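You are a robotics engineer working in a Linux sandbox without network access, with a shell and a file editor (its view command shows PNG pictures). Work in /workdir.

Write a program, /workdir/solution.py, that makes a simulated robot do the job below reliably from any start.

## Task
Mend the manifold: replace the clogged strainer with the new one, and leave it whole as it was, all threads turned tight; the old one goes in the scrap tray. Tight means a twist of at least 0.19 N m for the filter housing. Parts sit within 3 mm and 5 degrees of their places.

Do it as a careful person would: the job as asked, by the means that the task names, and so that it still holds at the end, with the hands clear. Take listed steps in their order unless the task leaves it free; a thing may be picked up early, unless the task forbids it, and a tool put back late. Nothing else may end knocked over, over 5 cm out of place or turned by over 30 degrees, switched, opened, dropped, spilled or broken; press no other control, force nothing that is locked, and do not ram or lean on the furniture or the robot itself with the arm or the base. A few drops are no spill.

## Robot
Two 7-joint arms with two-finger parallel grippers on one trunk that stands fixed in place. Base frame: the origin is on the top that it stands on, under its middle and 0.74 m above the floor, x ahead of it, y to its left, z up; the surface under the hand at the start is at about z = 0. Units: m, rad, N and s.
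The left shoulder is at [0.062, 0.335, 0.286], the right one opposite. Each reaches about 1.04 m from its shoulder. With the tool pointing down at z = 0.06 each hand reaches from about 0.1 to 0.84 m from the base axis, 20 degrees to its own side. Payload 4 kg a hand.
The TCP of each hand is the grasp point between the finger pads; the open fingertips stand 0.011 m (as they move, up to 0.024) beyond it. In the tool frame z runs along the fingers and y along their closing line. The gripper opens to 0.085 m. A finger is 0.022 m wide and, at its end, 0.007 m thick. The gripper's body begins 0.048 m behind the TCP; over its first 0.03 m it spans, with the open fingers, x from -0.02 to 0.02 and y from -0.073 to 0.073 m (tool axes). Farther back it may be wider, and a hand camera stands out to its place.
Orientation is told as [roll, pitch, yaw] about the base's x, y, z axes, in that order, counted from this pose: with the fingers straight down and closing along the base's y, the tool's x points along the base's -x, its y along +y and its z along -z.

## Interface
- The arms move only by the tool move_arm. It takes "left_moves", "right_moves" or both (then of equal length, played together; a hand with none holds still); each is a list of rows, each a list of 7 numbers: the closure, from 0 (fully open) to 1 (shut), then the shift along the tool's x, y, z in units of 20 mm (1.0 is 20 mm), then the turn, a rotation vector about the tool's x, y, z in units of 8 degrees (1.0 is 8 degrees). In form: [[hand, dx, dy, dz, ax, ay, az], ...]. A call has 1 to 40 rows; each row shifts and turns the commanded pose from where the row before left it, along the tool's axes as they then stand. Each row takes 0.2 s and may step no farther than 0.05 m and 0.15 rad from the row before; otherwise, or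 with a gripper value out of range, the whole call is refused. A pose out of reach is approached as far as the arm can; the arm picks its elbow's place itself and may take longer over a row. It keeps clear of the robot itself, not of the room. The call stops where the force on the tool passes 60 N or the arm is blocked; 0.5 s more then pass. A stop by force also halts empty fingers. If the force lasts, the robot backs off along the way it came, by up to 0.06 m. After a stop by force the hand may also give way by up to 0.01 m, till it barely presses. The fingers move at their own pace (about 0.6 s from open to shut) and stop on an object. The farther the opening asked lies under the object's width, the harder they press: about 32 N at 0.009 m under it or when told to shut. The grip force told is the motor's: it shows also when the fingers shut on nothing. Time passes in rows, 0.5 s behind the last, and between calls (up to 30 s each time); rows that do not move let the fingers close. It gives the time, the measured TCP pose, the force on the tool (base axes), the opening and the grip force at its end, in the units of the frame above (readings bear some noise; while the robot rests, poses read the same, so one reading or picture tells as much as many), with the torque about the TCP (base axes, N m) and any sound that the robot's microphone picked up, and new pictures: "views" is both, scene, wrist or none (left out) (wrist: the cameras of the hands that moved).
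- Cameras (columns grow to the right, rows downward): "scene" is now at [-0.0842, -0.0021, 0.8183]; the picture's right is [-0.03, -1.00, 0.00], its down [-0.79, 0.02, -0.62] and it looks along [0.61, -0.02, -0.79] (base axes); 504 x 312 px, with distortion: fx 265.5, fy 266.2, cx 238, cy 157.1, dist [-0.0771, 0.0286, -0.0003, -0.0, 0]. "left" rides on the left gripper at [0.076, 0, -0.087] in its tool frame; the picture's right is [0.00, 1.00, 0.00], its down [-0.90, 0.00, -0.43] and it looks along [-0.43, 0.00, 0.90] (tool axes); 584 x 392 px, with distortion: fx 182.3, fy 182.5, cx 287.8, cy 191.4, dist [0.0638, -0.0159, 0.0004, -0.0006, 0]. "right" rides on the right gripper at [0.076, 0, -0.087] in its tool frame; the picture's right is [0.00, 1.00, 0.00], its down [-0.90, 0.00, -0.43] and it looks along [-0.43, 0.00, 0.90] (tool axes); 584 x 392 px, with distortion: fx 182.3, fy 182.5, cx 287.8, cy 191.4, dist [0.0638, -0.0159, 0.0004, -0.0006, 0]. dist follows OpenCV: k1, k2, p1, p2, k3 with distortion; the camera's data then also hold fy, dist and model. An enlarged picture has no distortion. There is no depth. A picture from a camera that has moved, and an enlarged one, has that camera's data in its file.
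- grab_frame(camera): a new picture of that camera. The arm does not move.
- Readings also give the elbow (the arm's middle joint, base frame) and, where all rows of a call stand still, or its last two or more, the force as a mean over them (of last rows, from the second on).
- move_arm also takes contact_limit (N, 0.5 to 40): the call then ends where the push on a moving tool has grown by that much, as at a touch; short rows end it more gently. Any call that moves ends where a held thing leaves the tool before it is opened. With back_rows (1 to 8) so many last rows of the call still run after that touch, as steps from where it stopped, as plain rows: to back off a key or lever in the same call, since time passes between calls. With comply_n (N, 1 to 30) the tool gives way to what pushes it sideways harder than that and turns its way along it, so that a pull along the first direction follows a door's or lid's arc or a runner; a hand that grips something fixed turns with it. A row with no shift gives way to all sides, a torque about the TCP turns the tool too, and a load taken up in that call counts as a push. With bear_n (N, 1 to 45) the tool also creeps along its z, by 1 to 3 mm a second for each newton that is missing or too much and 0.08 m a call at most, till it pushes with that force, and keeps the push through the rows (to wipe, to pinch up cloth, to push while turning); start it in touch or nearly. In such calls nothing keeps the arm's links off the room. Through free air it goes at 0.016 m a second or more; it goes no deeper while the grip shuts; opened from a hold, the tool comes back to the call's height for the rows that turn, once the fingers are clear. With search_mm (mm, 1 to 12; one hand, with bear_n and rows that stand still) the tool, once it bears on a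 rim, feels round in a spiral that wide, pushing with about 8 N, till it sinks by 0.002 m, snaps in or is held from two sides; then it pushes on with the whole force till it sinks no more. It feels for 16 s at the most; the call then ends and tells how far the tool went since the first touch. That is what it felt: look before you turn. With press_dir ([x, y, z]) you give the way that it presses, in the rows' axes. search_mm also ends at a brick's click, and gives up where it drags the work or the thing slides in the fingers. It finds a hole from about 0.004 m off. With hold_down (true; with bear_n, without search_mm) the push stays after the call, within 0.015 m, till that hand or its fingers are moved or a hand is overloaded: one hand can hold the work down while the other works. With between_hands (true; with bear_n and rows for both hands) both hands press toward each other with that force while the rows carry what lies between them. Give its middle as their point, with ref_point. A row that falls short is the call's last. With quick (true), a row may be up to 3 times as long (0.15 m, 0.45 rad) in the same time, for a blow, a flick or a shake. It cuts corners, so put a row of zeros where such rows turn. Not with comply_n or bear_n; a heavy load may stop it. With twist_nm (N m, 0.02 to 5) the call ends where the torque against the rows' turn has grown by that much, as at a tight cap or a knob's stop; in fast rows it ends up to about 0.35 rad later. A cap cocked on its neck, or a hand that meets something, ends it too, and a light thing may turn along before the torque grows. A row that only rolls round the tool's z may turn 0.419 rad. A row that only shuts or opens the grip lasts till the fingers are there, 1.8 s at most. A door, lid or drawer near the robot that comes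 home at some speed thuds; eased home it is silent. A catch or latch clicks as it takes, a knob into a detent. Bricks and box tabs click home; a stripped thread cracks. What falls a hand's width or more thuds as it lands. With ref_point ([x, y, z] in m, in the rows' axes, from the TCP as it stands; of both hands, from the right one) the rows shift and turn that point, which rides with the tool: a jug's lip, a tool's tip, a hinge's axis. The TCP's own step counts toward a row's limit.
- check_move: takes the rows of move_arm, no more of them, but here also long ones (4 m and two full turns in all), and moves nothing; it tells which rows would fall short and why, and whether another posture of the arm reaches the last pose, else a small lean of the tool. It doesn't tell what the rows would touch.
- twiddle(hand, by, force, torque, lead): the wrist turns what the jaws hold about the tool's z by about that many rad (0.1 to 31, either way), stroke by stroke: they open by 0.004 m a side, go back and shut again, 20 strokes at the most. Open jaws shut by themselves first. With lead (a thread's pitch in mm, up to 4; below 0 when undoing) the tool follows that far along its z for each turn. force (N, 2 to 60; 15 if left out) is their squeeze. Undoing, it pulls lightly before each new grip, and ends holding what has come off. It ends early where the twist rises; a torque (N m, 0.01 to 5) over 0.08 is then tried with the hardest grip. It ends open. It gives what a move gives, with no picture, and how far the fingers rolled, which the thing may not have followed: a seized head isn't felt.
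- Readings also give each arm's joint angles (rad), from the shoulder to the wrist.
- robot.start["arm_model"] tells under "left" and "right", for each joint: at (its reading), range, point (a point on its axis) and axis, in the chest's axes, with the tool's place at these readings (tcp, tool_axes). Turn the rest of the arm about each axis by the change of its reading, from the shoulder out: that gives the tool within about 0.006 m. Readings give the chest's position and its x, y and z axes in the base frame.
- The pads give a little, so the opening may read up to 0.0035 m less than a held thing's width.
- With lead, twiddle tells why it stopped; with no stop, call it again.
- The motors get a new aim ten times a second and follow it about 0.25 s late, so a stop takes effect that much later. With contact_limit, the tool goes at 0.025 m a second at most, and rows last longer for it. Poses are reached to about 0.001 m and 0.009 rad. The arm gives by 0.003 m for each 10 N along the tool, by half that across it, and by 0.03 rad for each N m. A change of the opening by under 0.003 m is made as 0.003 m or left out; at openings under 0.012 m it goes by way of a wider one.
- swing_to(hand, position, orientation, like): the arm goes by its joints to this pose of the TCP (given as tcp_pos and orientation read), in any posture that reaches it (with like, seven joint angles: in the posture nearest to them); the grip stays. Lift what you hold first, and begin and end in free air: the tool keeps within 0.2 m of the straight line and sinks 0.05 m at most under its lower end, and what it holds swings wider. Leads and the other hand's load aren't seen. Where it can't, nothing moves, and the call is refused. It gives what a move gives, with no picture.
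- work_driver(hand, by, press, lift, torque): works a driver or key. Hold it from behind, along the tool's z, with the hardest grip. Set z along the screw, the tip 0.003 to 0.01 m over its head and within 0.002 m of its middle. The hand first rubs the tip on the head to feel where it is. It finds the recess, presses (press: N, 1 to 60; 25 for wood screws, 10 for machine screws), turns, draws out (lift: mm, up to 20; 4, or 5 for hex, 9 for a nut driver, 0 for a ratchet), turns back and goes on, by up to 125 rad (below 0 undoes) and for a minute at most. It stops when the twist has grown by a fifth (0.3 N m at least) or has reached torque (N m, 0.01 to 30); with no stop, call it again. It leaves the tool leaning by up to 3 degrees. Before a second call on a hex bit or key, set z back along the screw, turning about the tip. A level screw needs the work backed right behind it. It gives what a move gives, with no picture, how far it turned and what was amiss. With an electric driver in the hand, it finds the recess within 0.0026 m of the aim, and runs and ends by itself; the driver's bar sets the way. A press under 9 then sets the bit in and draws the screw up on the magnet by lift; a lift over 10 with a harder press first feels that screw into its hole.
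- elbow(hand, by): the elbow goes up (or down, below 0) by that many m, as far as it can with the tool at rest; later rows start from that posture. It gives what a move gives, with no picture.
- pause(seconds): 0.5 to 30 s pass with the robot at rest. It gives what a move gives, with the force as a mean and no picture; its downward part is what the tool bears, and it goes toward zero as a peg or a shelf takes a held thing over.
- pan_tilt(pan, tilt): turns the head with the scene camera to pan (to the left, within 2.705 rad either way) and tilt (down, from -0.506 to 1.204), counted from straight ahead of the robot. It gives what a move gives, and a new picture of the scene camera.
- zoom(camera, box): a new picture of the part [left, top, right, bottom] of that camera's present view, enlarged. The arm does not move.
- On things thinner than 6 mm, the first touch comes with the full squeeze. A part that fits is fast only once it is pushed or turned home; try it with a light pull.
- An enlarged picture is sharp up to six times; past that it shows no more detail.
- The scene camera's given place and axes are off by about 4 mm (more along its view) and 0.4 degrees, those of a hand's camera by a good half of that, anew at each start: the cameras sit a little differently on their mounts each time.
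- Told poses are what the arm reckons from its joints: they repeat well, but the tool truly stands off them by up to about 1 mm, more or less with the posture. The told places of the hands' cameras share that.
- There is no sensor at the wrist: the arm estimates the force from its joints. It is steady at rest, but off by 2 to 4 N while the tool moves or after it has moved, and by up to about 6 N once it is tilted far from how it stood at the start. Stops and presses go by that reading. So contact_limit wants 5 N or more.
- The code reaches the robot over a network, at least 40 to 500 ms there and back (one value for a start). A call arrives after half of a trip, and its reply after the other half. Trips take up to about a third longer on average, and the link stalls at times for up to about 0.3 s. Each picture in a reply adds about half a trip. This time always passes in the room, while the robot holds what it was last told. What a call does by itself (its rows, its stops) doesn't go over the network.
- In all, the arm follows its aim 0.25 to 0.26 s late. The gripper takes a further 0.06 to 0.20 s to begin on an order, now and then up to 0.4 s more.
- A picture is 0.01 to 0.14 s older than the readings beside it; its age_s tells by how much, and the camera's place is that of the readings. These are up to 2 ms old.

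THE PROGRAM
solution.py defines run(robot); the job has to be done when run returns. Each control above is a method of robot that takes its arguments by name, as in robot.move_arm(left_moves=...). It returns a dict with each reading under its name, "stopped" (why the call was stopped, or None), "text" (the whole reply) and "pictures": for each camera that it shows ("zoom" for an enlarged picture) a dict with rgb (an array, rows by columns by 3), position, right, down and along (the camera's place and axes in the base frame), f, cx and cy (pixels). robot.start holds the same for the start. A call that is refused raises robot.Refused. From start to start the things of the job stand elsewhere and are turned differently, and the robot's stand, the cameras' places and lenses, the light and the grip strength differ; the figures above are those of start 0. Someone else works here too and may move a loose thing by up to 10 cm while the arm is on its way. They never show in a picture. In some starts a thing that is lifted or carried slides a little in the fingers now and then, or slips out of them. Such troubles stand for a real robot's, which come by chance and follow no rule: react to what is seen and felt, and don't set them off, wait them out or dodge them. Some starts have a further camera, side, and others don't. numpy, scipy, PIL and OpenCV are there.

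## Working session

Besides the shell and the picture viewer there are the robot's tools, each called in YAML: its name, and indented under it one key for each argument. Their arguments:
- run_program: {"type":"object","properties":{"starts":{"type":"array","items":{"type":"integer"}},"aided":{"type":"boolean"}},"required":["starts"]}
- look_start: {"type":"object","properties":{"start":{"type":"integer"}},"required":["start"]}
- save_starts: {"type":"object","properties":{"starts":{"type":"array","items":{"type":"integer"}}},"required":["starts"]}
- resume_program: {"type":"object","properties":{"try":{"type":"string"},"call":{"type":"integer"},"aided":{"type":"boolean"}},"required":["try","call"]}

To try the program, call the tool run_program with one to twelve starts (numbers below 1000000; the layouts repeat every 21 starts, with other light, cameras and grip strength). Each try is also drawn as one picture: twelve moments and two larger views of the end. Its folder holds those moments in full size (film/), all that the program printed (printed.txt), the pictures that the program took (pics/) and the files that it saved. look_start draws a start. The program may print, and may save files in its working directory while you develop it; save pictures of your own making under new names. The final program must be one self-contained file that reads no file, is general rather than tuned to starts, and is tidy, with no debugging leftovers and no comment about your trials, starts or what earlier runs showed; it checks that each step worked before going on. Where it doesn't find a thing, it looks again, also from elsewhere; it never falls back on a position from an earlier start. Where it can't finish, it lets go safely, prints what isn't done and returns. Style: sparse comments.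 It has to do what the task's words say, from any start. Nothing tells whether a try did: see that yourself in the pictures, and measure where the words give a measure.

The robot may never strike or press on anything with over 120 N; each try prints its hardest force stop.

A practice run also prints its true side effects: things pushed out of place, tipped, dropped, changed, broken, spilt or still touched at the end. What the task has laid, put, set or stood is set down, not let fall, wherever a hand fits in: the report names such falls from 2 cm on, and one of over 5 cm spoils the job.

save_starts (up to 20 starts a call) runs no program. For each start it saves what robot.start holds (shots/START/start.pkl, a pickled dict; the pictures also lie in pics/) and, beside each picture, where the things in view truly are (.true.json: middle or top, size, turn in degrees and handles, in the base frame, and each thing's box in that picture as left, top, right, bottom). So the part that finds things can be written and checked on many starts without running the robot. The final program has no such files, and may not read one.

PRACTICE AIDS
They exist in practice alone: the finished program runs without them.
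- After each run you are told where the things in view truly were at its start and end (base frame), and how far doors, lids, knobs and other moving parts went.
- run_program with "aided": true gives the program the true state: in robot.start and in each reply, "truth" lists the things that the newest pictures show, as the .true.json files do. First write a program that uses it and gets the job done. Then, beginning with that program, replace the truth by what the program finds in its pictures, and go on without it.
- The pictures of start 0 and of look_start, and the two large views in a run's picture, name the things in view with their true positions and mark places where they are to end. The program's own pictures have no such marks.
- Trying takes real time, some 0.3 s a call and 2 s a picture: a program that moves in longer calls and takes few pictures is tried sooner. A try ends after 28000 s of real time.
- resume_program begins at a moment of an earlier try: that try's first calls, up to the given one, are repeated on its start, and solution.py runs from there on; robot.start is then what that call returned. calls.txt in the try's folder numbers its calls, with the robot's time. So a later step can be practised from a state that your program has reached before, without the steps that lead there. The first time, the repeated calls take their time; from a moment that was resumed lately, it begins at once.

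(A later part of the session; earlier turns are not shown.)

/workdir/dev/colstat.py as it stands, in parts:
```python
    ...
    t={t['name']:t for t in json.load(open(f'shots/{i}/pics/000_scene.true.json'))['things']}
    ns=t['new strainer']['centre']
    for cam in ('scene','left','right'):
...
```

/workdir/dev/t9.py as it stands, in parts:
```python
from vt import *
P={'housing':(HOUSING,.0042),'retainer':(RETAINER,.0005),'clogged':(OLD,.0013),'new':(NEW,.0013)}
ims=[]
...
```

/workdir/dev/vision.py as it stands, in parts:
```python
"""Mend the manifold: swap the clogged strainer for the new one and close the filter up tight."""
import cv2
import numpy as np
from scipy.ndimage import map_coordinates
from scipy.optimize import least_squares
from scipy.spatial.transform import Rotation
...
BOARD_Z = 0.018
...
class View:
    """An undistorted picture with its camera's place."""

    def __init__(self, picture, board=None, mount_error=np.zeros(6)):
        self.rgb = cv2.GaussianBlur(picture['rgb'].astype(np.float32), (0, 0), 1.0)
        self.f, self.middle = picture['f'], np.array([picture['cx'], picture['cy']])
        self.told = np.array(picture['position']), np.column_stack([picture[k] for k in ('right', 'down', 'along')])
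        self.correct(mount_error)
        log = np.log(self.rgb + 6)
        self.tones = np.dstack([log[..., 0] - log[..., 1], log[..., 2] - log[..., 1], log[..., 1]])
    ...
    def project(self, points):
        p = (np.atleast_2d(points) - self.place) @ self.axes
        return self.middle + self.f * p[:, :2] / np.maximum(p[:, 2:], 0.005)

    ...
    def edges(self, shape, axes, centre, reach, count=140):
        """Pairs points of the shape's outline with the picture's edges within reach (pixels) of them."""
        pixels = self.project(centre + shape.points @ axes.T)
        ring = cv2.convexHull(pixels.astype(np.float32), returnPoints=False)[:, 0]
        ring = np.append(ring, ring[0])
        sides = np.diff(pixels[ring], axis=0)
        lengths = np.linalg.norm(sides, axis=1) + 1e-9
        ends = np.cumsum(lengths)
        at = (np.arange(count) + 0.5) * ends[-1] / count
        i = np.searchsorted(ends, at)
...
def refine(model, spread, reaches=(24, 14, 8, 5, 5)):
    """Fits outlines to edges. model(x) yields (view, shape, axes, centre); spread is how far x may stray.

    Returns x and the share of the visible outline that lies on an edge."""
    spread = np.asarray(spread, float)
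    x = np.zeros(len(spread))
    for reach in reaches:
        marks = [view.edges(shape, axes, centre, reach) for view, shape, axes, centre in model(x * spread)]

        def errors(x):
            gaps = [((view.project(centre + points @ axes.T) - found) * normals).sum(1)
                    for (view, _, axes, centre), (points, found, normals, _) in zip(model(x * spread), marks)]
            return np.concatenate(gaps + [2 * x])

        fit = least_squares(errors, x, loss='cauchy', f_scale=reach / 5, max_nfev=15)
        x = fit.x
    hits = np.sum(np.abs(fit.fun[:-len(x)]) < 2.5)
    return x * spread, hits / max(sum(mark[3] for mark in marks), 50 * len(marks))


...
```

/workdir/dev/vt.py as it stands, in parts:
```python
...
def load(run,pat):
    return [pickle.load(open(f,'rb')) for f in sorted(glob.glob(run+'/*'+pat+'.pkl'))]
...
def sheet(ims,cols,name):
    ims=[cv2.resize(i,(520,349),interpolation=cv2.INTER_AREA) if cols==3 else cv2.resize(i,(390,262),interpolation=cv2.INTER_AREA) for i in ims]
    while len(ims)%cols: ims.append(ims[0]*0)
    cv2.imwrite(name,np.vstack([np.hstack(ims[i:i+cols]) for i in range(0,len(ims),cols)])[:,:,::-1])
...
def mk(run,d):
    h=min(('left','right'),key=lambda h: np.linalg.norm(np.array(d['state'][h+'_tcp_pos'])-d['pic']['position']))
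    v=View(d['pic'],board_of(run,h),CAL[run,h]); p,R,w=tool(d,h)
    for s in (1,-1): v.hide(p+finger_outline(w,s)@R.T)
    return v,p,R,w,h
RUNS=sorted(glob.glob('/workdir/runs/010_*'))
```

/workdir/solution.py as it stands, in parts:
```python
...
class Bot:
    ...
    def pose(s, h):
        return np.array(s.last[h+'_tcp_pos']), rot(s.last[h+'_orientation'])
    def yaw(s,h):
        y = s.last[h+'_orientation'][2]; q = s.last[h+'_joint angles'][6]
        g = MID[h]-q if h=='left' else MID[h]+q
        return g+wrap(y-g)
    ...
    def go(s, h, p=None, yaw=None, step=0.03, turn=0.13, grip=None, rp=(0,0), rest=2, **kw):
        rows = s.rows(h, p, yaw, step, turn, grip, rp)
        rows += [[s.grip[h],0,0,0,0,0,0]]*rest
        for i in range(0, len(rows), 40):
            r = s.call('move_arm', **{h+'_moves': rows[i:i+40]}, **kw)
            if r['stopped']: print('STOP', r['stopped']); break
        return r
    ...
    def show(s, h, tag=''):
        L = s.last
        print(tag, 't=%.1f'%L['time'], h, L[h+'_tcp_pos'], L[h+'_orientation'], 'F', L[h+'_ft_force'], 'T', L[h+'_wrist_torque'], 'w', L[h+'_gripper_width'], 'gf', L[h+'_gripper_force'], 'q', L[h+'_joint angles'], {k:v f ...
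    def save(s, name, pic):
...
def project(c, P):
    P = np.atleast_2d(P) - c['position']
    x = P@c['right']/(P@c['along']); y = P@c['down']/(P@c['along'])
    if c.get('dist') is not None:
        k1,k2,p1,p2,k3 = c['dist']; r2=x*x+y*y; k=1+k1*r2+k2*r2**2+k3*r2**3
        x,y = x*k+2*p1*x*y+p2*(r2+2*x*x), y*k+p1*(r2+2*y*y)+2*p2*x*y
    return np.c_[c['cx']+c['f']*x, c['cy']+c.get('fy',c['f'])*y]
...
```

View /workdir/runs/011_start0/film.png

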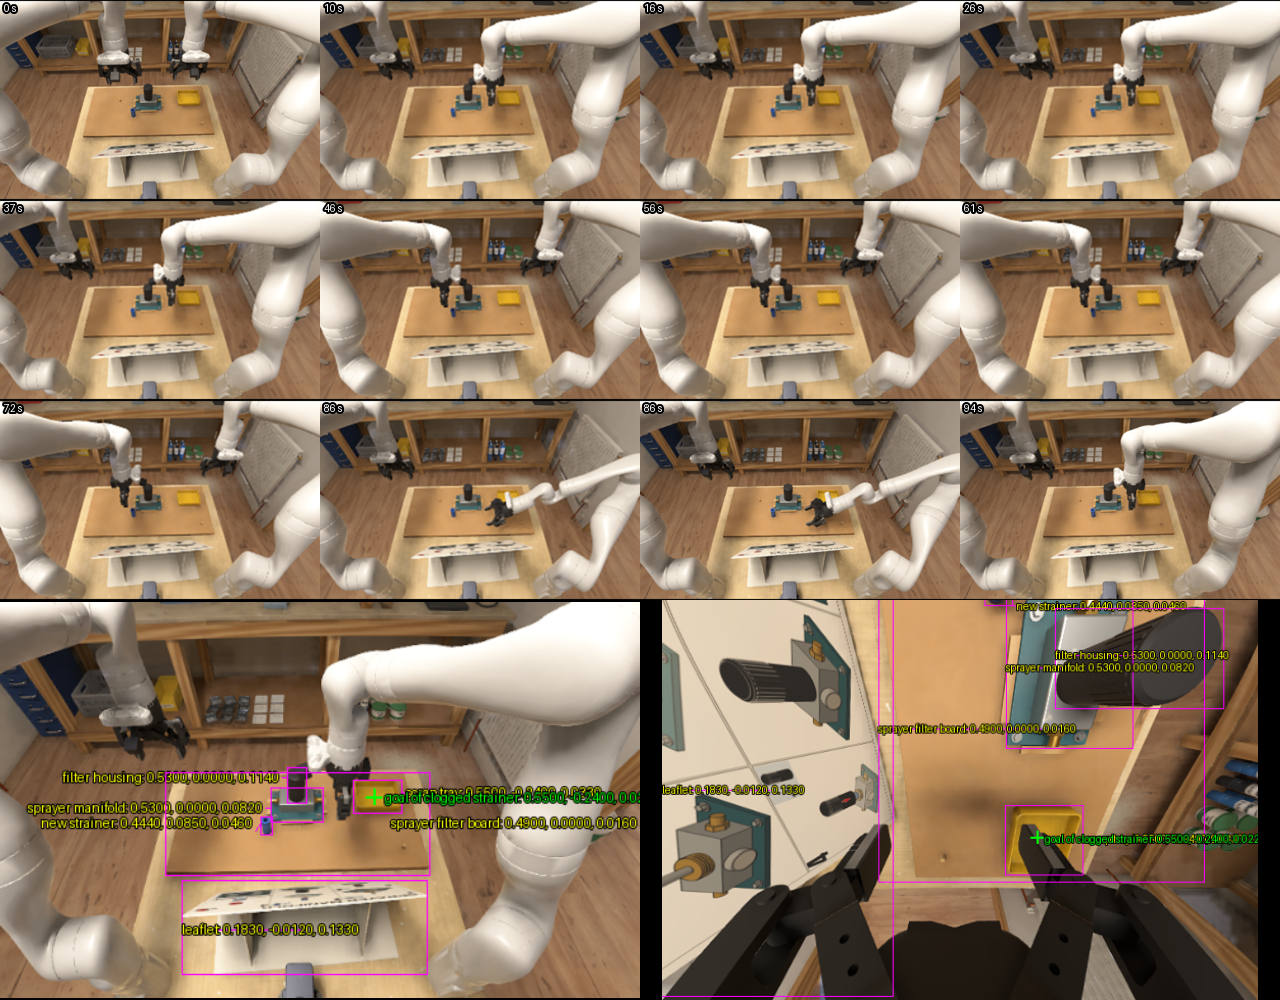

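```bash
cd /workdir/dev && cat > t11.py <<'EOF'
from vt import *
GRID=np.stack(np.meshgrid(np.arange(0.25,0.8,0.002),np.arange(-0.45,0.45,0.002),[BOARD_Z],indexing='ij'),-1)[:,:,0]
def bare(view):
    px=view.project(GRID.reshape(-1,3)).reshape(*GRID.shape[:2],2).astype(np.float32)
    flat=lambda im: cv2.remap(im,px,None,cv2.INTER_LINEAR)
    tones=flat((view.tones-view.board).astype(np.float32))
    detail=np.abs(cv2.GaussianBlur(tones,(0,0),1)-cv2.GaussianBlur(tones,(0,0),3)).sum(2)
    return (flat(view.clear)>.99)&(detail<0.05)&(np.abs(tones[...,0])<0.15)&(tones[...,1]<0.07)&(tones[...,1]>-0.2),detail
ims=[]
for run in RUNS:
    vs=[mk(run,load(run,p)[0])[0] for p in ('01_overz','06_overz')]
    m=[bare(v) for v in vs]; free=m[0][0]|m[1][0]
    d=cv2.distanceTransform(free.astype(np.uint8),cv2.DIST_L2,5)*.002
    ims.append(np.dstack([m[0][0]*120+m[1][0]*120,np.clip(d*3000,0,255),(d>.05)*255]).astype(np.uint8)[::-1,::-1].copy())
sheet(ims,4,'/workdir/m0.png')
EOF
python t11.py; cd ..; grep -h stroke runs/008_start3/printed.txt | cut -c1-330 | tail -4; grep -h -E "down|enter|home" runs/008_start3/printed.txt | cut -c1-420 | head -4;  grep -h -E "LOST" runs/008_start1/printed.txt | cut -c1-520; grep -h -i -E "snap" runs/008_start1/printed.txt | cut -c1-420
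```

```text
stroke t=307.2 right [0.5296, -0.0007, 0.1512] [0.001, 0.004, -1.791] F [-0.2, 1.2, -2.6] T [-0.03, 0.0, 0.21] w 0.0473 gf 40.0 q [0.445, 0.78, -0.321, 1.244, 0.244, 1.15, 0.574] {'stopped': 'stopped in row 13 (right hand): the torque grew by the amount asked; the commanded pose is now the measured one'}
down t=128.8 right [0.4201, -0.1901, 0.0947] [-0.004, 0.004, 0.002] F [-0.3, 0.9, -2.6] T [-0.04, -0.02, 0.07] w 0.0476 gf 41.2 q [-0.129, 0.616, -0.714, 1.988, 0.586, 0.757, 2.204] {'stopped': "stopped in row 10 (right hand): the force on the tool changed by as much as was asked; the commanded pose now lies on the row's line, as far along as the tool got"}
down t=154.8 right [0.4202, -0.0794, 0.0449] [0.002, 0.002, 0.0] F [-0.6, 1.5, 1.0] T [-0.17, 0.13, 0.12] w 0.0241 gf 42.0 q [0.185, 0.789, -0.642, 1.855, 0.684, 0.733, 1.927] {'stopped': "stopped in row 10 (right hand): the force on the tool changed by as much as was asked; the commanded pose now lies on the row's line, as far along as the tool got"}
down t=181.6 right [0.551, -0.2402, 0.0748] [0.0, -0.005, 0.0] F [-0.3, 0.5, 0.6] T [-0.12, 0.06, 0.12] w 0.0259 gf 42.1 q [-0.234, 0.838, -0.702, 1.621, 0.648, 0.922, 2.435] {'stopped': "stopped in row 11 (right hand): the force on the tool changed by as much as was asked; the commanded pose now lies on the row's line, as far along as the tool got"}
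enter t=212.0 left [0.5301, -0.0004, 0.1858] [0.0, 0.0, 0.0] F [-0.3, -0.6, 1.9] T [0.1, 0.03, 0.25] w 0.0252 gf 41.9 q [0.29, 0.826, -0.686, 1.173, 0.503, 1.307, 2.201] {}
EVENT LOST from [ 5.303e-01 -1.000e-04  1.555e-01] to [ 5.303e-01 -1.000e-04  2.375e-01] t=126.8 right [0.53, 0.0001, 0.2129] [0.002, -0.002, -0.21] F [-0.2, 0.2, 0.0] T [-0.12, -0.03, -0.27] w 0.0181 gf 3.0 q [0.375, 0.754, -0.494, 1.131, 0.342, 1.332, 2.098] {'stopped': 'stopped in row 7 (right hand): the held thing left the tool; the commanded pose is now the measured one'}
EVENT LOST from [ 0.4208 -0.1906  0.0938] to [ 0.4208 -0.1906  0.2438] t=347.7 right [0.4204, -0.1904, 0.2438] [0.003, -0.003, 0.0] F [-1.5, 1.0, 0.6] T [-0.19, -0.02, -0.17] w 0.0 gf 17.4 q [-0.274, 0.368, -0.86, 1.765, 0.302, 1.143, 2.463] {'stopped': 'stopped in row 16 (right hand): the held thing left the tool; the commanded pose is now the measured one', 'heard': 'thud'}
```

View /workdir/m0.png

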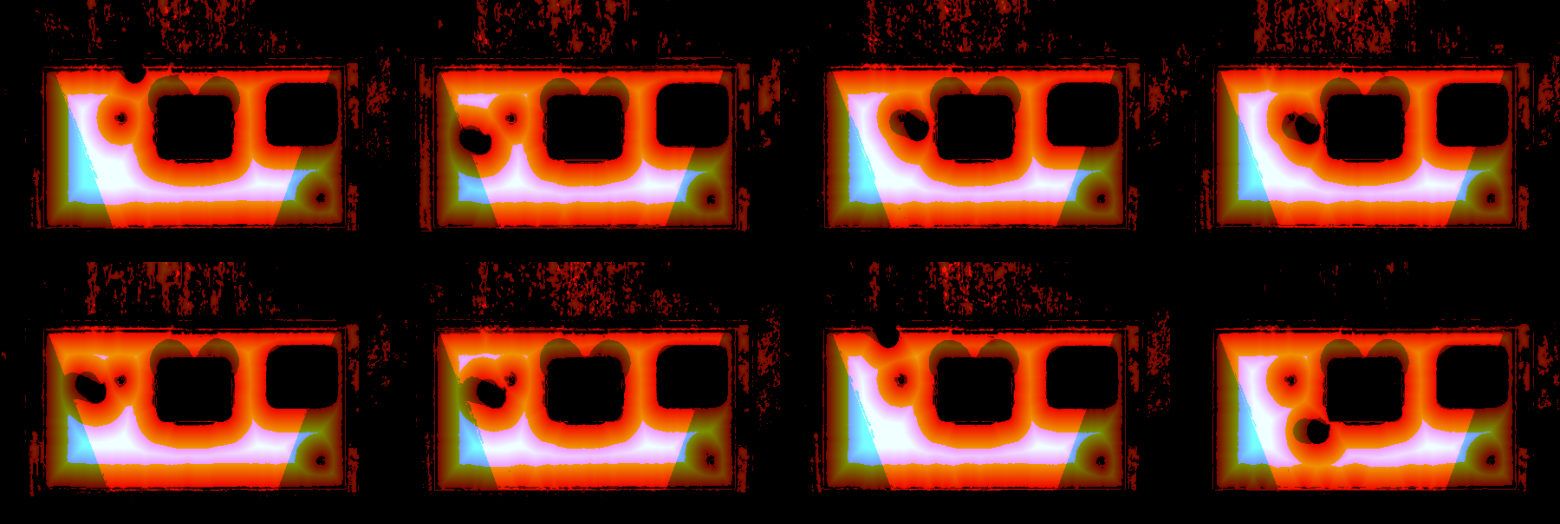

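```bash
cd /workdir/dev && cat > main.py <<'EOF'
"""Mend the manifold: swap the clogged strainer for the new one and close the filter up tight.

Things are found by colour in the hand cameras and measured by fitting their outlines to edges.
Each step looks, acts and checks; a part that got away is found again, stood up and used.
"""
import cv2
import numpy as np
from scipy.ndimage import map_coordinates
from scipy.optimize import least_squares
from scipy.spatial.transform import Rotation

UP = np.array([0.0, 0.0, 1.0])
TOOL_DOWN = np.diag([-1.0, 1.0, -1.0])

# Heights of the work (m).
BOARD_Z = 0.018
TRAY_FLOOR_Z = 0.022
PLATE_Z = 0.026
PEG_Z = 0.032
TRAY_RIM_Z = 0.048
BLOCK_Z = 0.066
THREAD_START_Z = 0.075
BOSS_Z = 0.080
STRAINER_TOP_Z = 0.135
POST_Z = 0.146
STACK_TOP_Z = 0.152
THREAD_LEAD = 0.003 / (2 * np.pi)

FULL_OPENING = 0.0852
TRAVEL_Z = 0.22
NEAR_X = 0.30
LOOKOUTS = [(0.50, 0.11), (0.44, 0.27), (0.60, 0.04), (0.60, 0.27)]
LEAN = np.radians(55)
LEAN_HEADING = np.radians(75)
TIGHT_NM = 0.3
GRID = np.stack(np.meshgrid(np.arange(0.25, 0.8, 0.002), np.arange(-0.45, 0.45, 0.002), indexing='ij'), -1)


class Mishap(Exception):
    """A step went wrong and can be tried again."""


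class Unfinished(Exception):
    """A step can't be done."""


# ---------------------------------------------------------------- geometry

def length(v):
    return float(np.linalg.norm(v))


def unit(v):
    return np.asarray(v, float) / length(v)


def wrap(angle):
    return (angle + np.pi) % (2 * np.pi) - np.pi


def ramp(x, zero, one):
    return np.clip((x - zero) / (one - zero), 0, 1)


def at(point, z):
    return np.array([point[0], point[1], z])


def spin(vector):
    return cv2.Rodrigues(np.asarray(vector, float))[0]


def level_towards(heading):
    return np.array([np.cos(heading), np.sin(heading), 0.0])


def heading_of(v):
    return np.arctan2(v[1], v[0])


def frame_along(axis):
    x = unit(np.cross([0, 1, 0] if abs(axis[1]) < 0.9 else [1, 0, 0], axis))
    return np.column_stack([x, np.cross(axis, x), axis])


def tool_axes(angles):
    return Rotation.from_euler('xyz', angles).as_matrix() @ TOOL_DOWN


def box(xs, ys, zs):
    return np.array([[x, y, z] for x in xs for y in ys for z in zs], float)


def turned(profile, n=72):
    a = np.linspace(0, 2 * np.pi, n, endpoint=False)
    return np.vstack([np.c_[r * np.cos(a), r * np.sin(a), np.full(n, z)] for r, z in profile])


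def fingertip(opening):
    """How far the fingertips reach beyond the TCP."""
    return 0.024 - 2.5 * (opening - 0.013) ** 2


def finger_points(opening, side):
    inner, tip = opening / 2, fingertip(opening)
    pad = np.linspace(-0.011, 0.011, 5)
    return np.vstack([box(pad, (inner, inner + 0.0075), (tip, tip - 0.007)),
                      box(pad, (inner, inner + 0.018), (tip - 0.014, tip - 0.026, tip - 0.038)),
                      box((-0.02, 0, 0.02), (inner + 0.015, inner + 0.035), (-0.035, -0.048))]) * [1, side, 1]


WRIST_POINTS = np.vstack([box((-0.02, 0, 0.02), np.linspace(-0.03, 0.03, 5), (-0.048,)),
                          box((0.055, 0.075, 0.097), np.linspace(-0.05, 0.05, 7), (-0.076, -0.11)),
                          turned([(0.048, -z) for z in np.arange(0.08, 0.32, 0.03)], 12)])


def hand_points(opening):
    return np.vstack([finger_points(opening, 1), finger_points(opening, -1), WRIST_POINTS])


def gap(points, solids, floor):
    """Least distance of the points from the floor and from (centre, axes, half sizes, is round) solids."""
    gaps = [points[:, 2].min() - floor]
    for centre, axes, half, is_round in solids:
        local = np.abs((points - centre) @ axes)
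        if is_round:
            local = np.c_[np.hypot(local[:, 0], local[:, 1]), np.zeros(len(local)), local[:, 2]]
        beyond = local - half
        gaps.append((np.linalg.norm(np.maximum(beyond, 0), axis=1) + np.minimum(beyond.max(1), 0)).min())
    return min(gaps)


# ---------------------------------------------------------------- seeing

# Arguments: the logarithms of red/green, blue/green and green, each less the board's.
COLOURS = {
    'red': lambda r, b, g: ramp(r + 0.7 * b, 0.05, 0.6) * ramp(r, -0.05, 0.1),
    'blue': lambda r, b, g: ramp(b, 0.05, 0.95),
    'teal': lambda r, b, g: ramp(r, -0.28, -0.42) * ramp(b, 0.7, 0.55),
    'yellow': lambda r, b, g: ramp(b, -0.35, -0.65),
    'black': lambda r, b, g: (ramp(g, 0.2, -0.3) * ramp(b, -0.1, 0.22) * ramp(b, 0.7, 0.55)
                              * ramp(r, -0.45, -0.33) * ramp(r, 0.3, 0.1)),
    'beige': lambda r, b, g: ramp(b, 0.02, 0.18) * ramp(b, 0.44, 0.32) * ramp(r, -0.02, -0.12) * ramp(g, -0.8, -0.4),
}


class Shape:
    """A coloured solid with the area it covers from above; place and attitude are as last seen."""

    def __init__(self, name, colour, points, area):
        self.name, self.colour, self.points, self.area = name, colour, points, area
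        self.size = np.linalg.norm(points, axis=1).max()
        self.centre, self.axes = None, np.eye(3)

    def onto_surface(self, points):
        return points


class Part(Shape):
    """A loose part turned from a (radius, height) profile. The fingers reach down it by its bite."""

    def __init__(self, name, colour, profile, bite, seat_z, reversible=False):
        self.radii, self.heights = np.transpose(profile)
        self.radius, self.half = self.radii.max(), self.heights.max()
        super().__init__(name, colour, turned(profile), 4 * self.radius * self.half)
        self.bite, self.seat_z, self.reversible = bite, seat_z, reversible
        self.blocked = []

    def onto_surface(self, points):
        points[:, :2] *= (np.interp(points[:, 2], self.heights, self.radii) / np.hypot(*points[:, :2].T))[:, None]
        return points

    def put(self, centre, axis):
        self.centre, self.axes = np.array(centre, float), frame_along(axis)

    @property
    def axis(self):
        return self.axes[:, 2]

    @property
    def standing(self):
        return self.axis[2] > 0.85

    def extent(self, axis, way=UP):
        along = min(abs(axis @ way), 1)
        return self.half * along + self.radius * np.sqrt(1 - along ** 2)

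    @property
    def foot(self):
        return self.centre[2] - self.extent(self.axis)


class View:
    """An undistorted picture with its camera's place."""

    def __init__(self, picture, board, mount_error):
        self.rgb = cv2.GaussianBlur(picture['rgb'].astype(np.float32), (0, 0), 1.0)
        self.f, self.middle = picture['f'], np.array([picture['cx'], picture['cy']])
        self.told = np.array(picture['position']), np.column_stack([picture[k] for k in ('right', 'down', 'along')])
        self.correct(mount_error)
        log = np.log(self.rgb + 6)
        tones = np.dstack([log[..., 0] - log[..., 1], log[..., 2] - log[..., 1], log[..., 1]])
        self.board = np.median(tones.reshape(-1, 3), 0) if board is None else board
        self.tones = tones - self.board
        self.clear = np.ones(self.rgb.shape[:2], np.float32)
        self.likenesses = {}

    def correct(self, error):
        place, axes = self.told
        self.place, self.axes = place + axes @ error[:3], axes @ spin(error[3:])

    def project(self, points):
        p = (np.atleast_2d(points) - self.place) @ self.axes
        return self.middle + self.f * p[:, :2] / np.maximum(p[:, 2:], 0.005)

    def ray(self, pixel):
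        return unit(self.axes @ np.append((pixel - self.middle) / self.f, 1))

    def on_level(self, pixel, z):
        ray = self.ray(pixel)
        return self.place + ray * (z - self.place[2]) / min(ray[2], -1e-3)

    def likeness(self, colour):
        if colour not in self.likenesses:
            self.likenesses[colour] = COLOURS[colour](*np.moveaxis(self.tones, 2, 0)).astype(np.float32)
        return self.likenesses[colour]

    def silhouette(self, points):
        hull = cv2.convexHull(np.clip(self.project(points), -5000, 5000).round().astype(np.int32))
        return cv2.fillConvexPoly(np.zeros(self.clear.shape, np.uint8), hull, 1) > 0

    def hide(self, points):
        self.clear[self.silhouette(points)] = 0

    def patches(self, shape, z):
        """Patches that could be the shape at height z, likeliest first, as (point, outline, mask)."""
        mask = (self.likeness(shape.colour) * self.clear > 0.62).astype(np.uint8)
        width = np.sqrt(min(shape.area, 0.004)) * self.f / abs(self.place[2] - z)
        for step, share in ((cv2.MORPH_OPEN, 0.05), (cv2.MORPH_CLOSE, 0.12), (cv2.MORPH_OPEN, 0.12)):
            kernel = cv2.getStructuringElement(cv2.MORPH_ELLIPSE, (2 * int(min(share * width, 30)) + 1,) * 2)
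            mask = cv2.morphologyEx(mask, step, kernel)
        found = []
        for contour in cv2.findContours(mask, cv2.RETR_EXTERNAL, cv2.CHAIN_APPROX_SIMPLE)[0]:
            hull = cv2.convexHull(contour)
            outline = np.float32([self.on_level(pixel, z)[:2] for pixel in hull[:, 0]])
            share = cv2.contourArea(outline) / shape.area
            if 0.25 < share < 3.5:
                patch = cv2.fillConvexPoly(np.zeros_like(mask), hull, 1) > 0
                point = self.on_level(np.mean(np.nonzero(patch), 1)[::-1], z)
                found.append((abs(np.log(share)), point, outline, patch))
        return [patch[1:] for patch in sorted(found, key=lambda patch: patch[0])]

    def nearest_patch(self, shape, point):
        return min(self.patches(shape, point[2]), key=lambda patch: length(patch[0] - point), default=None)

    def bare_board(self):
        """Which cells of the grid show nothing but the board."""
        cells = np.c_[GRID.reshape(-1, 2), np.full(GRID[..., 0].size, BOARD_Z)]
        pixels = self.project(cells).reshape(GRID.shape).astype(np.float32)
        tones, clear = (cv2.remap(image, pixels, None, cv2.INTER_LINEAR) for image in (self.tones, self.clear))
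        detail = np.abs(cv2.GaussianBlur(tones, (0, 0), 1) - cv2.GaussianBlur(tones, (0, 0), 3)).sum(2)
        return (clear > 0.99) & (detail < 0.05) & (abs(tones[..., 0]) < 0.15) & (abs(tones[..., 1] + 0.065) < 0.135)

    def shows_bore(self, centre, axis, radius):
        """Whether the end face at that place has a hole in its middle."""
        def shade(radii):
            ring = centre + turned([(r * radius, 0) for r in radii], 24) @ frame_along(axis).T
            return map_coordinates(np.log(self.rgb.sum(2) + 18), self.project(ring).T[::-1], order=1)
        return np.median(shade((0.68, 0.78))) - np.percentile(shade((0.1, 0.25, 0.4)), 20) > 0.25

    def edges(self, shape, axes, centre, reach, count=140):
        """Pairs points of the shape's outline with the picture's edges within reach (pixels) of them."""
        pixels = self.project(centre + shape.points @ axes.T)
        ring = cv2.convexHull(pixels.astype(np.float32), returnPoints=False)[:, 0]
        ring = np.append(ring, ring[0])
        sides = np.diff(pixels[ring], axis=0)
        lengths = np.linalg.norm(sides, axis=1) + 1e-9
        ends = np.cumsum(lengths)
        marks = (np.arange(count) + 0.5) * ends[-1] / count
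        i = np.searchsorted(ends, marks)
        back = ((ends[i] - marks) / lengths[i])[:, None]
        points = shape.onto_surface(shape.points[ring[i]] * back + shape.points[ring[i + 1]] * (1 - back))
        normals = sides[i] @ [[0, -1], [1, 0]] / lengths[i, None]
        pixels = self.project(centre + points @ axes.T)

        band = 4
        steps = np.arange(-reach - band, reach + band + 1)
        lines = (pixels[:, None] + steps[:, None] * normals[:, None]).transpose(2, 0, 1)[::-1]
        like, clear = (np.lib.stride_tricks.sliding_window_view(map_coordinates(image, lines, order=1), 2 * band + 1, 1)
                       for image in (self.likeness(shape.colour), self.clear))
        colours = np.sqrt([map_coordinates(self.rgb[..., k], lines, order=1) for k in range(3)])
        seen = clear.min(2) > 0.99
        fall = (like[..., :band - 1].mean(2) - like[..., band + 2:].mean(2)) * seen
        score = np.maximum(fall, 0) * np.linalg.norm(np.gradient(colours, axis=2), axis=0)[:, band:-band]
        best, row = score.argmax(1), np.arange(count)
        near = np.clip(best[:, None] + [-1, 0, 1], 0, 2 * reach)
        weights = score[row[:, None], near] ** 4 + 1e-12
        offsets = (near * weights).sum(1) / weights.sum(1) - reach
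        found = fall[row, best] > 0.12
        return points[found], (pixels + offsets[:, None] * normals)[found], normals[found], seen[:, reach].sum()


def refine(model, spread, reaches=(32, 18, 10, 6, 5)):
    """Fits outlines to edges. model(x) yields (view, shape, axes, centre); spread is how far x may stray.

    Returns x and the share of the visible outline that lies on an edge.
    """
    spread = np.asarray(spread, float)
    x = np.zeros(len(spread))
    for reach in reaches:
        marks = [view.edges(shape, axes, centre, reach) for view, shape, axes, centre in model(x * spread)]

        def errors(x):
            gaps = [((view.project(centre + points @ axes.T) - found) * normals).sum(1)
                    for (view, _, axes, centre), (points, found, normals, _) in zip(model(x * spread), marks)]
            return np.concatenate(gaps + [2 * x])

        fit = least_squares(errors, x, loss='cauchy', f_scale=reach / 5, max_nfev=15)
        x = fit.x
    hits = np.sum(np.abs(fit.fun[:-len(x)]) < 2.5)
    return x * spread, hits / max(sum(mark[3] for mark in marks), 50 * len(marks))


def fit_pose(views, shape, axes, centre, shift, turn, frame=np.eye(3)):
    """Refines a pose, which may shift and turn by about so much along and about the frame's axes."""
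    def pose(x):
        return spin(frame @ x[3:]) @ axes, centre + frame @ x[:3]

    x, quality = refine(lambda x: [(view, shape, *pose(x)) for view in views], [*shift, *turn])
    return *pose(x), quality


def any_pose(views, patches, part):
    """Tries the part in all attitudes where the lines of sight to its patches meet."""
    across = [np.eye(3) - np.outer(*[unit(patch[0] - view.place)] * 2) for view, patch in zip(views, patches)]
    centre = np.linalg.solve(sum(across), sum(a @ view.place for a, view in zip(across, views)))

    def overlap(axis):
        masks = [view.silhouette(centre + part.points @ frame_along(axis).T) & (view.clear > 0) for view in views]
        return sum((mask & patch[2]).sum() / (mask | patch[2]).sum() for mask, patch in zip(masks, patches))

    lying = [level_towards(heading) for heading in np.arange(0, 3.1, 0.17)]
    leaning = [np.sin(lean) * level_towards(heading) + np.cos(lean) * UP
               for lean in (0.4, 0.8, 1.2) for heading in np.arange(0, 6.2, 0.52)]
    guesses = [(UP, 0), (UP, 0.3 * part.half)]
    guesses += [(axis, 0) for group in (lying, leaning) for axis in sorted(group, key=overlap)[-2:]]
    fits = [fit_pose(views, part, frame_along(axis * way), centre - sink * UP, [0.01] * 3, [0.3, 0.3, 0], frame_along(axis))
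            for axis, sink in guesses for way in ((1,) if part.reversible else (1, -1))]
    return max(fits, key=lambda fit: fit[2])


# ---------------------------------------------------------------- moving

class Link:
    """Calls the robot and keeps its latest readings and the sounds it heard."""

    def __init__(self, robot):
        self.robot, self.readings, self.sounds = robot, dict(robot.start), ''

    def __call__(self, control, **arguments):
        try:
            reply = getattr(self.robot, control)(**arguments)
        except self.robot.Refused as refusal:
            raise Mishap(f'{control} was refused: {refusal}')
        self.readings.update(reply)
        self.sounds += str(reply.get('heard') or '')
        return reply


class Hand:
    def __init__(self, link, name):
        self.link, self.name = link, name
        self.side = 1 if name == 'left' else -1
        self.closure, self.part = 0.0, None
        self.aim, self.aim_angles = self.pos, self.angles
        self.camera = link.readings['pictures'][name]
        self.camera_place = self.axes.T @ (self.camera['position'] - self.pos)
        self.camera_axes = self.axes.T @ np.column_stack([self.camera[k] for k in ('right', 'down', 'along')])
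        self.mount_error, self.board = np.zeros(6), None
        self.load_axes = self.load_centre = self.load_width = None

    def read(self, key):
        return self.link.readings[f'{self.name}_{key}']

    @property
    def pos(self):
        return np.array(self.read('tcp_pos'))

    @property
    def angles(self):
        """Roll, pitch and yaw, the yaw counted on through the wrist's whole range."""
        roll, pitch, yaw = self.read('orientation')
        rough = self.side * (2.4 - self.read('joint angles')[6])
        return np.array([roll, pitch, rough + wrap(yaw - rough)])

    @property
    def axes(self):
        return tool_axes(self.angles)

    @property
    def opening(self):
        return self.read('gripper_width')

    def angles_of(self, axes):
        """The angles of these tool axes, with the yaw in the wrist's range, or None."""
        roll, pitch, yaw = Rotation.from_matrix(axes @ TOOL_DOWN).as_euler('xyz')
        yaw = 2.2 * self.side + wrap(yaw - 2.2 * self.side)
        return np.array([roll, pitch, yaw]) if -0.45 < yaw * self.side < 4.8 else None

    def reaches(self, point):
        return length(point[:2] - [0.062, 0.335 * self.side]) < 0.71

    def play(self, rows, **options):
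        for i in range(0, len(rows), 40):
            moves = [[self.closure, *map(float, row)] for row in rows[i:i + 40]]
            stopped = self.link('move_arm', **{self.name + '_moves': moves}, **options)['stopped']
            if stopped:
                break
        if stopped or length(self.pos - self.aim) > 0.0015 or length(self.angles - self.aim_angles) > 0.02:
            self.aim, self.aim_angles = self.pos, self.angles
        if self.part and (self.opening < self.load_width - 0.007 or 'left the tool' in str(stopped)):
            part, self.part = self.part, None
            raise Mishap(f'the {part.name} slipped out of the fingers')
        if self.part:
            self.part.centre, self.part.axes = self.pos + self.axes @ self.load_centre, self.axes @ self.load_axes
        return stopped

    def move(self, pos=None, angles=None, step=0.03, turn=0.14, **options):
        """Goes straight to a pose. With options it may stop on the way, and tells whether it did."""
        pos = self.aim if pos is None else np.array(pos, float)
        angles = self.aim_angles if angles is None else np.array(angles, float)
        shift, swing = pos - self.aim, angles - self.aim_angles
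        n = int(max(length(shift) / step, np.abs(swing).sum() / turn)) + 1
        frames = [tool_axes(self.aim_angles + swing * i / n) for i in range(n + 1)]
        rows = [[*(a.T @ shift / n / 0.02), *(Rotation.from_matrix(a.T @ b).as_rotvec() / np.radians(8))]
                for a, b in zip(frames, frames[1:])]
        self.aim, self.aim_angles = pos, angles
        stopped = self.play(rows + [[0] * 6], **options)
        if not options and (stopped or length(self.pos - pos) > 0.012 or length(self.angles - angles) > 0.1):
            raise Mishap(f'the {self.name} hand did not get there: {stopped or "out of reach"}')
        return bool(stopped)

    def feel(self, pos, force=6, step=0.003):
        return self.move(pos, step=step, contact_limit=force)

    def screw(self, angle, turn=0.14, **options):
        return self.move(self.aim + UP * THREAD_LEAD * angle, self.aim_angles + UP * angle, turn=turn, **options)

    def settle(self, error):
        """Nudges the hand until error() is as small as the arm can make it."""
        for _ in range(4):
            if length(error()) < 0.0003:
                break
            self.move(self.aim + error())

    def jaws(self, opening):
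        self.closure = float(np.clip(1 - opening / FULL_OPENING, 0, 1))
        self.play([[0] * 6])

    def clamp(self, part, width):
        self.jaws(0)
        if abs(self.opening - width) > 0.006:
            raise Mishap(f'the fingers missed the {part.name}')
        self.part, self.load_width = part, self.opening
        self.load_centre = self.axes.T @ (part.centre - self.pos) * [1, 0, 1]
        axis = self.axes.T @ part.axis
        self.load_axes = frame_along(unit(axis * ([1, 0, 1] if abs(axis[1]) < 0.7 else [0, 1, 0])))

    def let_go(self, margin=0.022):
        self.part = None
        self.jaws(self.load_width + margin)

    def withdraw(self):
        if self.aim[2] < TRAVEL_Z - 0.005:
            if self.axes[2, 2] > -0.99:
                self.move(self.aim - self.axes[:, 2] * 0.055, step=0.012)
            self.move(at(self.aim, max(TRAVEL_Z, self.aim[2])), step=0.02)

    def hover(self, point, z=TRAVEL_Z, yaw=0.0):
        self.withdraw()
        if length(at(point, z) - self.aim) > 0.003 or length(UP * yaw - self.aim_angles) > 0.03:
            self.move(at(point, z), UP * yaw)

    def park(self):
        self.hover((0.47, 0.31 * self.side), 0.3)

    def look(self, point, radius):
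        """An enlarged picture of what lies within the radius of a point, with the fingers masked."""
        height, width = self.camera['rgb'].shape[:2]
        seen = self.camera_axes.T @ (self.axes.T @ (point - self.pos) - self.camera_place)
        depth = max(seen[2], 0.03)
        half = np.clip(self.camera['f'] * radius / depth / height, 0.07, 0.5) * np.array([width, height])
        middle = [self.camera['cx'], self.camera['cy']] + self.camera['f'] * seen[:2] / depth
        middle = np.clip(middle, half, [width, height] - half)
        reply = self.link('zoom', camera=self.name, box=[int(v) for v in (*(middle - half), *(middle + half))])
        view = View(reply['pictures']['zoom'], self.board, self.mount_error)
        for side in (1, -1):
            fingers = finger_points(self.opening - 0.0006, side) * [1.1, 1, 1] + 0.001 * UP
            view.hide(self.pos + fingers @ self.axes.T)
        return view


# ---------------------------------------------------------------- the job

class Job:
    def __init__(self, robot):
        self.link = Link(robot)
        self.hands = [Hand(self.link, 'left'), Hand(self.link, 'right')]
        strainer = [(0.0128, -0.0275), (0.0128, -0.019), (0.0124, -0.0189),
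                    (0.0124, 0.0189), (0.0128, 0.019), (0.0128, 0.0275)]
        housing = [(0.0235, -0.0477), (0.0235, -0.003), (0.0242, -0.002), (0.0242, 0.044), (0.0214, 0.048)]
        retainer = [(0.012, -0.008), (0.012, 0.0064), (0.0108, 0.008)]
        self.housing = Part('housing', 'black', housing, 0.041, BLOCK_Z)
        self.retainer = Part('retainer', 'red', retainer, 0.0135, STRAINER_TOP_Z)
        self.old = Part('clogged strainer', 'beige', strainer, 0.025, BOSS_Z, reversible=True)
        self.new = Part('new strainer', 'blue', strainer, 0.025, BOSS_Z, reversible=True)
        self.parts = [self.housing, self.retainer, self.old, self.new]
        self.plate = Shape('manifold', 'teal', box((-0.0545, 0.0545), (-0.075, 0.075), (-0.001, -0.0003)), 0.0165)
        self.tray = Shape('scrap tray', 'yellow', box((-0.05, 0.05), (-0.065, 0.065), (-0.004, 0)), 0.013)
        self.room = None

    # ---- finding things

    def use(self, hand):
        for other in self.hands:
            if other is not hand:
                other.park()
        return hand

    def hand_for(self, point):
        """The hand on that side; at the manifold, the one on the tray's side."""
        near_tray = np.sign(self.tray.centre[1] - self.plate.centre[1]) if self.tray.centre is not None else -1
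        return self.use(self.hands[0] if point[1] - self.plate.centre[1] + 0.025 * near_tray > 0 else self.hands[1])

    def overviews(self, hands):
        for x, y in LOOKOUTS:
            for hand in hands:
                self.use(hand).hover((x, y * hand.side), 0.32)
                yield hand, hand.look(at(hand.pos, BOARD_Z), 0.27)

    def sight(self, view, shape, z):
        """Finds the plate or the tray, both oblong, from scratch."""
        for point, outline, _ in view.patches(shape, z):
            if point[0] > NEAR_X and 0.5 < cv2.contourArea(outline) / shape.area < 1.8:
                middle, sides, degrees = cv2.minAreaRect(outline)
                yaw = wrap(2 * np.radians(degrees + 90 * (sides[0] > sides[1]))) / 2
                shape.axes, shape.centre = spin(UP * yaw), at(middle, z)
                return True
        return False

    def survey(self):
        bare = np.zeros(GRID.shape[:2], bool)
        for hand in self.hands:
            for _, view in self.overviews([hand]):
                bare |= view.bare_board()
                if self.sight(view, self.plate, PLATE_Z):
                    hand.board = view.board
                    if self.calibrate(hand):
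                        break
            else:
                raise Unfinished('the manifold was not found')
        self.room = cv2.distanceTransform(bare.astype(np.uint8), cv2.DIST_L2, 5) * 0.002
        for part in (self.housing, self.retainer, self.old):
            part.put(at(self.plate.centre, part.seat_z + part.half), UP)
        self.find_tray()
        self.locate(self.new)

    def calibrate(self, hand):
        """Learns how the camera sits on the hand from views of the manifold from opposite sides."""
        views = []

        def model(x):
            axes, centre = spin(UP * x[8]) @ self.plate.axes, self.plate.centre + at(x[6:], 0)
            for view in views:
                view.correct(hand.mount_error + x[:6])
                yield view, self.plate, axes, centre
                yield view, self.housing, np.eye(3), at(centre, BLOCK_Z + self.housing.half)

        for z, turn in ((0.29, 0), (0.21, 0), (0.21, 1), (0.29, 1)):
            hand.hover(self.plate.centre, z, turn * np.pi * hand.side)
            views.append(hand.look(at(self.plate.centre, 0.105), 0.078))
            x, quality = refine(model, [0.003] * 3 + [0.005] * 3 + [0.01, 0.01, 0.1])
            if quality < 0.5:
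                hand.mount_error = np.zeros(6)
                return False
            hand.mount_error = hand.mount_error + x[:6]
            self.plate.axes, self.plate.centre = spin(UP * x[8]) @ self.plate.axes, self.plate.centre + at(x[6:], 0)
        return True

    def find_tray(self):
        if not any(self.sight(view, self.tray, TRAY_RIM_Z) for _, view in self.overviews(self.hands[::-1])):
            raise Unfinished('the scrap tray was not found')

    def track_manifold(self, hand):
        view = hand.look(self.plate.centre, 0.075)
        axes, centre, quality = fit_pose([view], self.plate, self.plate.axes, self.plate.centre,
                                         (0.005, 0.005, 0), (0, 0, 0.05))
        if quality < 0.5:
            raise Mishap('the manifold is not in clear view')
        self.plate.axes, self.plate.centre = axes, centre

    def confirm(self, hand, part, rise=0.0):
        """Refines the part's place from where the hand is, if it is about as expected."""
        view = hand.look(part.centre, part.size + 0.012)
        axes, centre, quality = fit_pose([view], part, part.axes, part.centre,
                                         (0.01, 0.01, rise), (0, 0, 0 if part.standing else 0.2))
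        if quality < (0.4 if part is self.old else 0.6) or length(centre - part.centre) > 0.015:
            return False
        part.axes, part.centre = axes, centre
        return True

    def study(self, part, guess):
        """Measures the whole pose of the part near a point, from two sides."""
        hand = self.hand_for(guess)
        views, patches = [], []
        for dx, dy in ((0, 0.05), (0.03, -0.05)):
            hand.hover((max(guess[0] + dx, NEAR_X + 0.1), guess[1] + dy))
            patch = self.part_patch(hand.look(guess, 0.13), part, guess)
            if patch:
                guess = patch[0]
                view = hand.look(guess, 1.5 * max(part.size, np.linalg.norm(patch[1] - guess[:2], axis=1).max()))
                patch = self.part_patch(view, part, guess)
            if not patch:
                return False
            views.append(view)
            patches.append(patch)
        axes, centre, quality = any_pose(views, patches, part)
        if quality < 0.5:
            return False
        axis = axes[:, 2]
        if abs(axis[2]) > 0.85:
            axis = axis * np.sign(axis[2])
            if part is self.retainer:
                axis *= -1 if all(v.shows_bore(centre + axis * part.half, axis, part.radius) for v in views) else 1
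            elif not part.reversible:
                axis = axes[:, 2]
        if abs(axis[2]) > 0.9988 or abs(axis[2]) < 0.05:
            axis = unit(axis * (UP if abs(axis[2]) > 0.5 else 1 - UP))
        part.put(centre, axis)
        levels = [0, BOARD_Z, TRAY_FLOOR_Z, PLATE_Z, BLOCK_Z, THREAD_START_Z, BOSS_Z, STRAINER_TOP_Z]
        rest = min(levels, key=lambda z: abs(z - part.foot))
        if abs(rest - part.foot) < 0.003:
            part.centre[2] += rest - part.foot
        return True

    def part_patch(self, view, part, guess):
        if part is self.old and not self.near_post(guess, 0.045):
            view.hide(self.plate.centre + box((-0.03, 0.03), (-0.05, 0.05), (0, BLOCK_Z - PLATE_Z)) @ self.plate.axes.T)
        return view.nearest_patch(part, guess)

    def near_post(self, point, within=0.012):
        return length((point - self.plate.centre)[:2]) < within

    def on_post(self, part):
        return part.centre is not None and self.near_post(part.centre) and part.foot > BLOCK_Z - 0.005

    def seen_at(self, part, centre, axis):
        hand = self.hand_for(centre)
        hand.hover((max(centre[0] - 0.01, NEAR_X + 0.1), centre[1]))
        part.put(centre, axis)
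        return self.confirm(hand, part)

    def locate(self, part):
        """Looks for the part where it was last, then around there, then all over the table."""
        low = BOARD_Z + part.radius
        if part.centre is not None:
            last = part.centre
            seated = at(self.plate.centre, part.seat_z + part.half)
            if self.near_post(last) and part is not self.housing and self.seen_at(part, seated, UP):
                return
            if self.study(part, at(last, seated[2] if self.near_post(last) else low)):
                return
        tried = []
        for _, view in self.overviews(self.hands if part.centre is None or part.centre[1] > 0 else self.hands[::-1]):
            for point, _, _ in view.patches(part, low)[:5]:
                within = NEAR_X - 0.03 < point[0] < 0.72 and abs(point[1]) < 0.42
                if within and sum(length(point - other) < 0.02 for other in tried) < 2:
                    tried.append(point)
                    if self.study(part, point):
                        return
        part.centre = None
        raise Unfinished(f'the {part.name} was not found')

    # ---- room to work in

    def solids(self, but):
        def block(shape, x, y, half, top, is_round=False):
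            return at(shape.centre + shape.axes @ [x, y, 0], top / 2), shape.axes, [*half, top / 2], is_round

        plate, tray = self.plate, self.tray
        solids = [block(plate, 0, 0, (0.066, 0.086), PLATE_Z), block(plate, 0, 0, (0.03, 0.05), BLOCK_Z),
                  block(plate, 0, 0, (0.011, 0.075), 0.057), block(plate, 0.03, 0, (0.014, 0.017), 0.063),
                  block(plate, 0, 0, (0.0185, 0.0185), BOSS_Z, True), block(plate, 0, 0, (0.006, 0.006), POST_Z, True),
                  block(tray, 0, 0, (0.05, 0.065), TRAY_FLOOR_Z),
                  (np.array([0.1, 0, 0]), spin([0, -0.25, 0]), [NEAR_X - 0.105, 0.35, 0.23], False)]
        for way in (1, -1):
            solids += [block(tray, way * 0.047, 0, (0.003, 0.065), TRAY_RIM_Z),
                       block(tray, 0, way * 0.062, (0.05, 0.003), TRAY_RIM_Z)]
            solids += [block(plate, x, way * 0.062, (0.008, 0.008), PEG_Z, True) for x in (-0.042, 0.042)]
        return solids + [(part.centre, part.axes, [part.radius, part.radius, part.half], True)
                         for part in self.parts if part is not but and part.centre is not None]

    def room_at(self, points):
        return map_coordinates(self.room, ((np.atleast_2d(points)[:, :2] - GRID[0, 0]) / 0.002).T, order=1)

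    def free_spots(self, hand, part, near):
        """Bare spots of the board on the hand's side, the roomy and near ones first."""
        spots = GRID[::5, ::5].reshape(-1, 2)
        room = self.room_at(spots)
        for other in self.parts:
            if other is not part and other.centre is not None:
                room = np.minimum(room, np.linalg.norm(spots - other.centre[:2], axis=1) - other.size)
        beyond = np.abs((spots - self.tray.centre[:2]) @ self.tray.axes[:2, :2]) - [0.05, 0.065]
        room = np.minimum(room, beyond.max(1))
        for spot in part.blocked:
            room = np.minimum(room, np.linalg.norm(spots - spot[:2], axis=1) + 0.01)
        order = np.argsort(0.12 * np.linalg.norm(spots - near[:2], axis=1) - np.minimum(room, 0.07))
        spots = [spots[i] for i in order if room[i] > 0.04 and (spots[i][1] - self.plate.centre[1]) * hand.side > 0.03]
        if not spots:
            raise Unfinished(f'there is no room to set the {part.name} down')
        return spots

    # ---- handling parts

    def grips(self, hand, part):
        """Ways to take the part from above, as (cost, TCP, tool axes, width between the fingers)."""
        across = 2 * part.radius

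        def grip(cost, point, bite, closing, approach, width):
            approach = unit(approach - closing * (approach @ closing))
            axes = np.column_stack([np.cross(closing, approach), closing, approach])
            return cost, point + approach * (bite - fingertip(width)), axes, width

        if abs(part.axis[2]) > 0.85:
            up = part.axis * np.sign(part.axis[2])
            for yaw in np.arange(0, 4.8, np.pi / 8):
                closing = unit(np.cross(up, level_towards(yaw * hand.side)))
                for share in (1, 0.6):
                    yield grip(yaw / 5 + 8 * (1 - share), part.centre + up * part.half, part.bite * share, closing, -up, across)
            return
        flat = level_towards(heading_of(part.axis))
        for way in (1, -1):
            for bite in (0.75 * part.radius, 0.45 * part.radius, 0.003):
                cost = 2 - 2.5 * bite / part.radius
                for roll in (0, 0.3, -0.3, 0.55, -0.55):
                    for along in (0, 0.5, -0.5):
                        yield grip(cost + 3 * abs(roll) + abs(along), part.centre + part.axis * along * part.half, bite,
                                   spin(part.axis * roll) @ np.cross(UP, flat) * way, -UP, across)
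                if part.half < 0.03 and abs(part.axis[2]) < 0.3:
                    for aside in (0, 0.006, -0.006):
                        yield grip(cost + 1.5 + 80 * abs(aside), part.centre + np.cross(UP, flat) * aside, bite,
                                   part.axis * way, -UP, 2 * part.half)

    def leaning_grip(self, part, centre, axis, heading):
        """The grip from which a quarter turn brings the part's near end up."""
        flat = level_towards(heading)
        half, height = part.extent(axis, flat), 2 * part.extent(axis)
        axes = tool_axes([0, LEAN, heading])
        # One corner of the fingertips clears the board now, the other one after the turn.
        forward, rise = max(0.001 - half, half - 0.045), max(0.003, height - 0.045)
        tips = centre + flat * (forward + 0.011 * np.cos(LEAN)) + UP * (rise - height / 2 + 0.011 * np.sin(LEAN))
        return tips - axes[:, 2] * fingertip(2 * part.radius), axes, 2 * part.radius

    def can_tip(self, hand, part, centre, axis, heading):
        tcp, axes, width = self.leaning_grip(part, centre, axis, heading)
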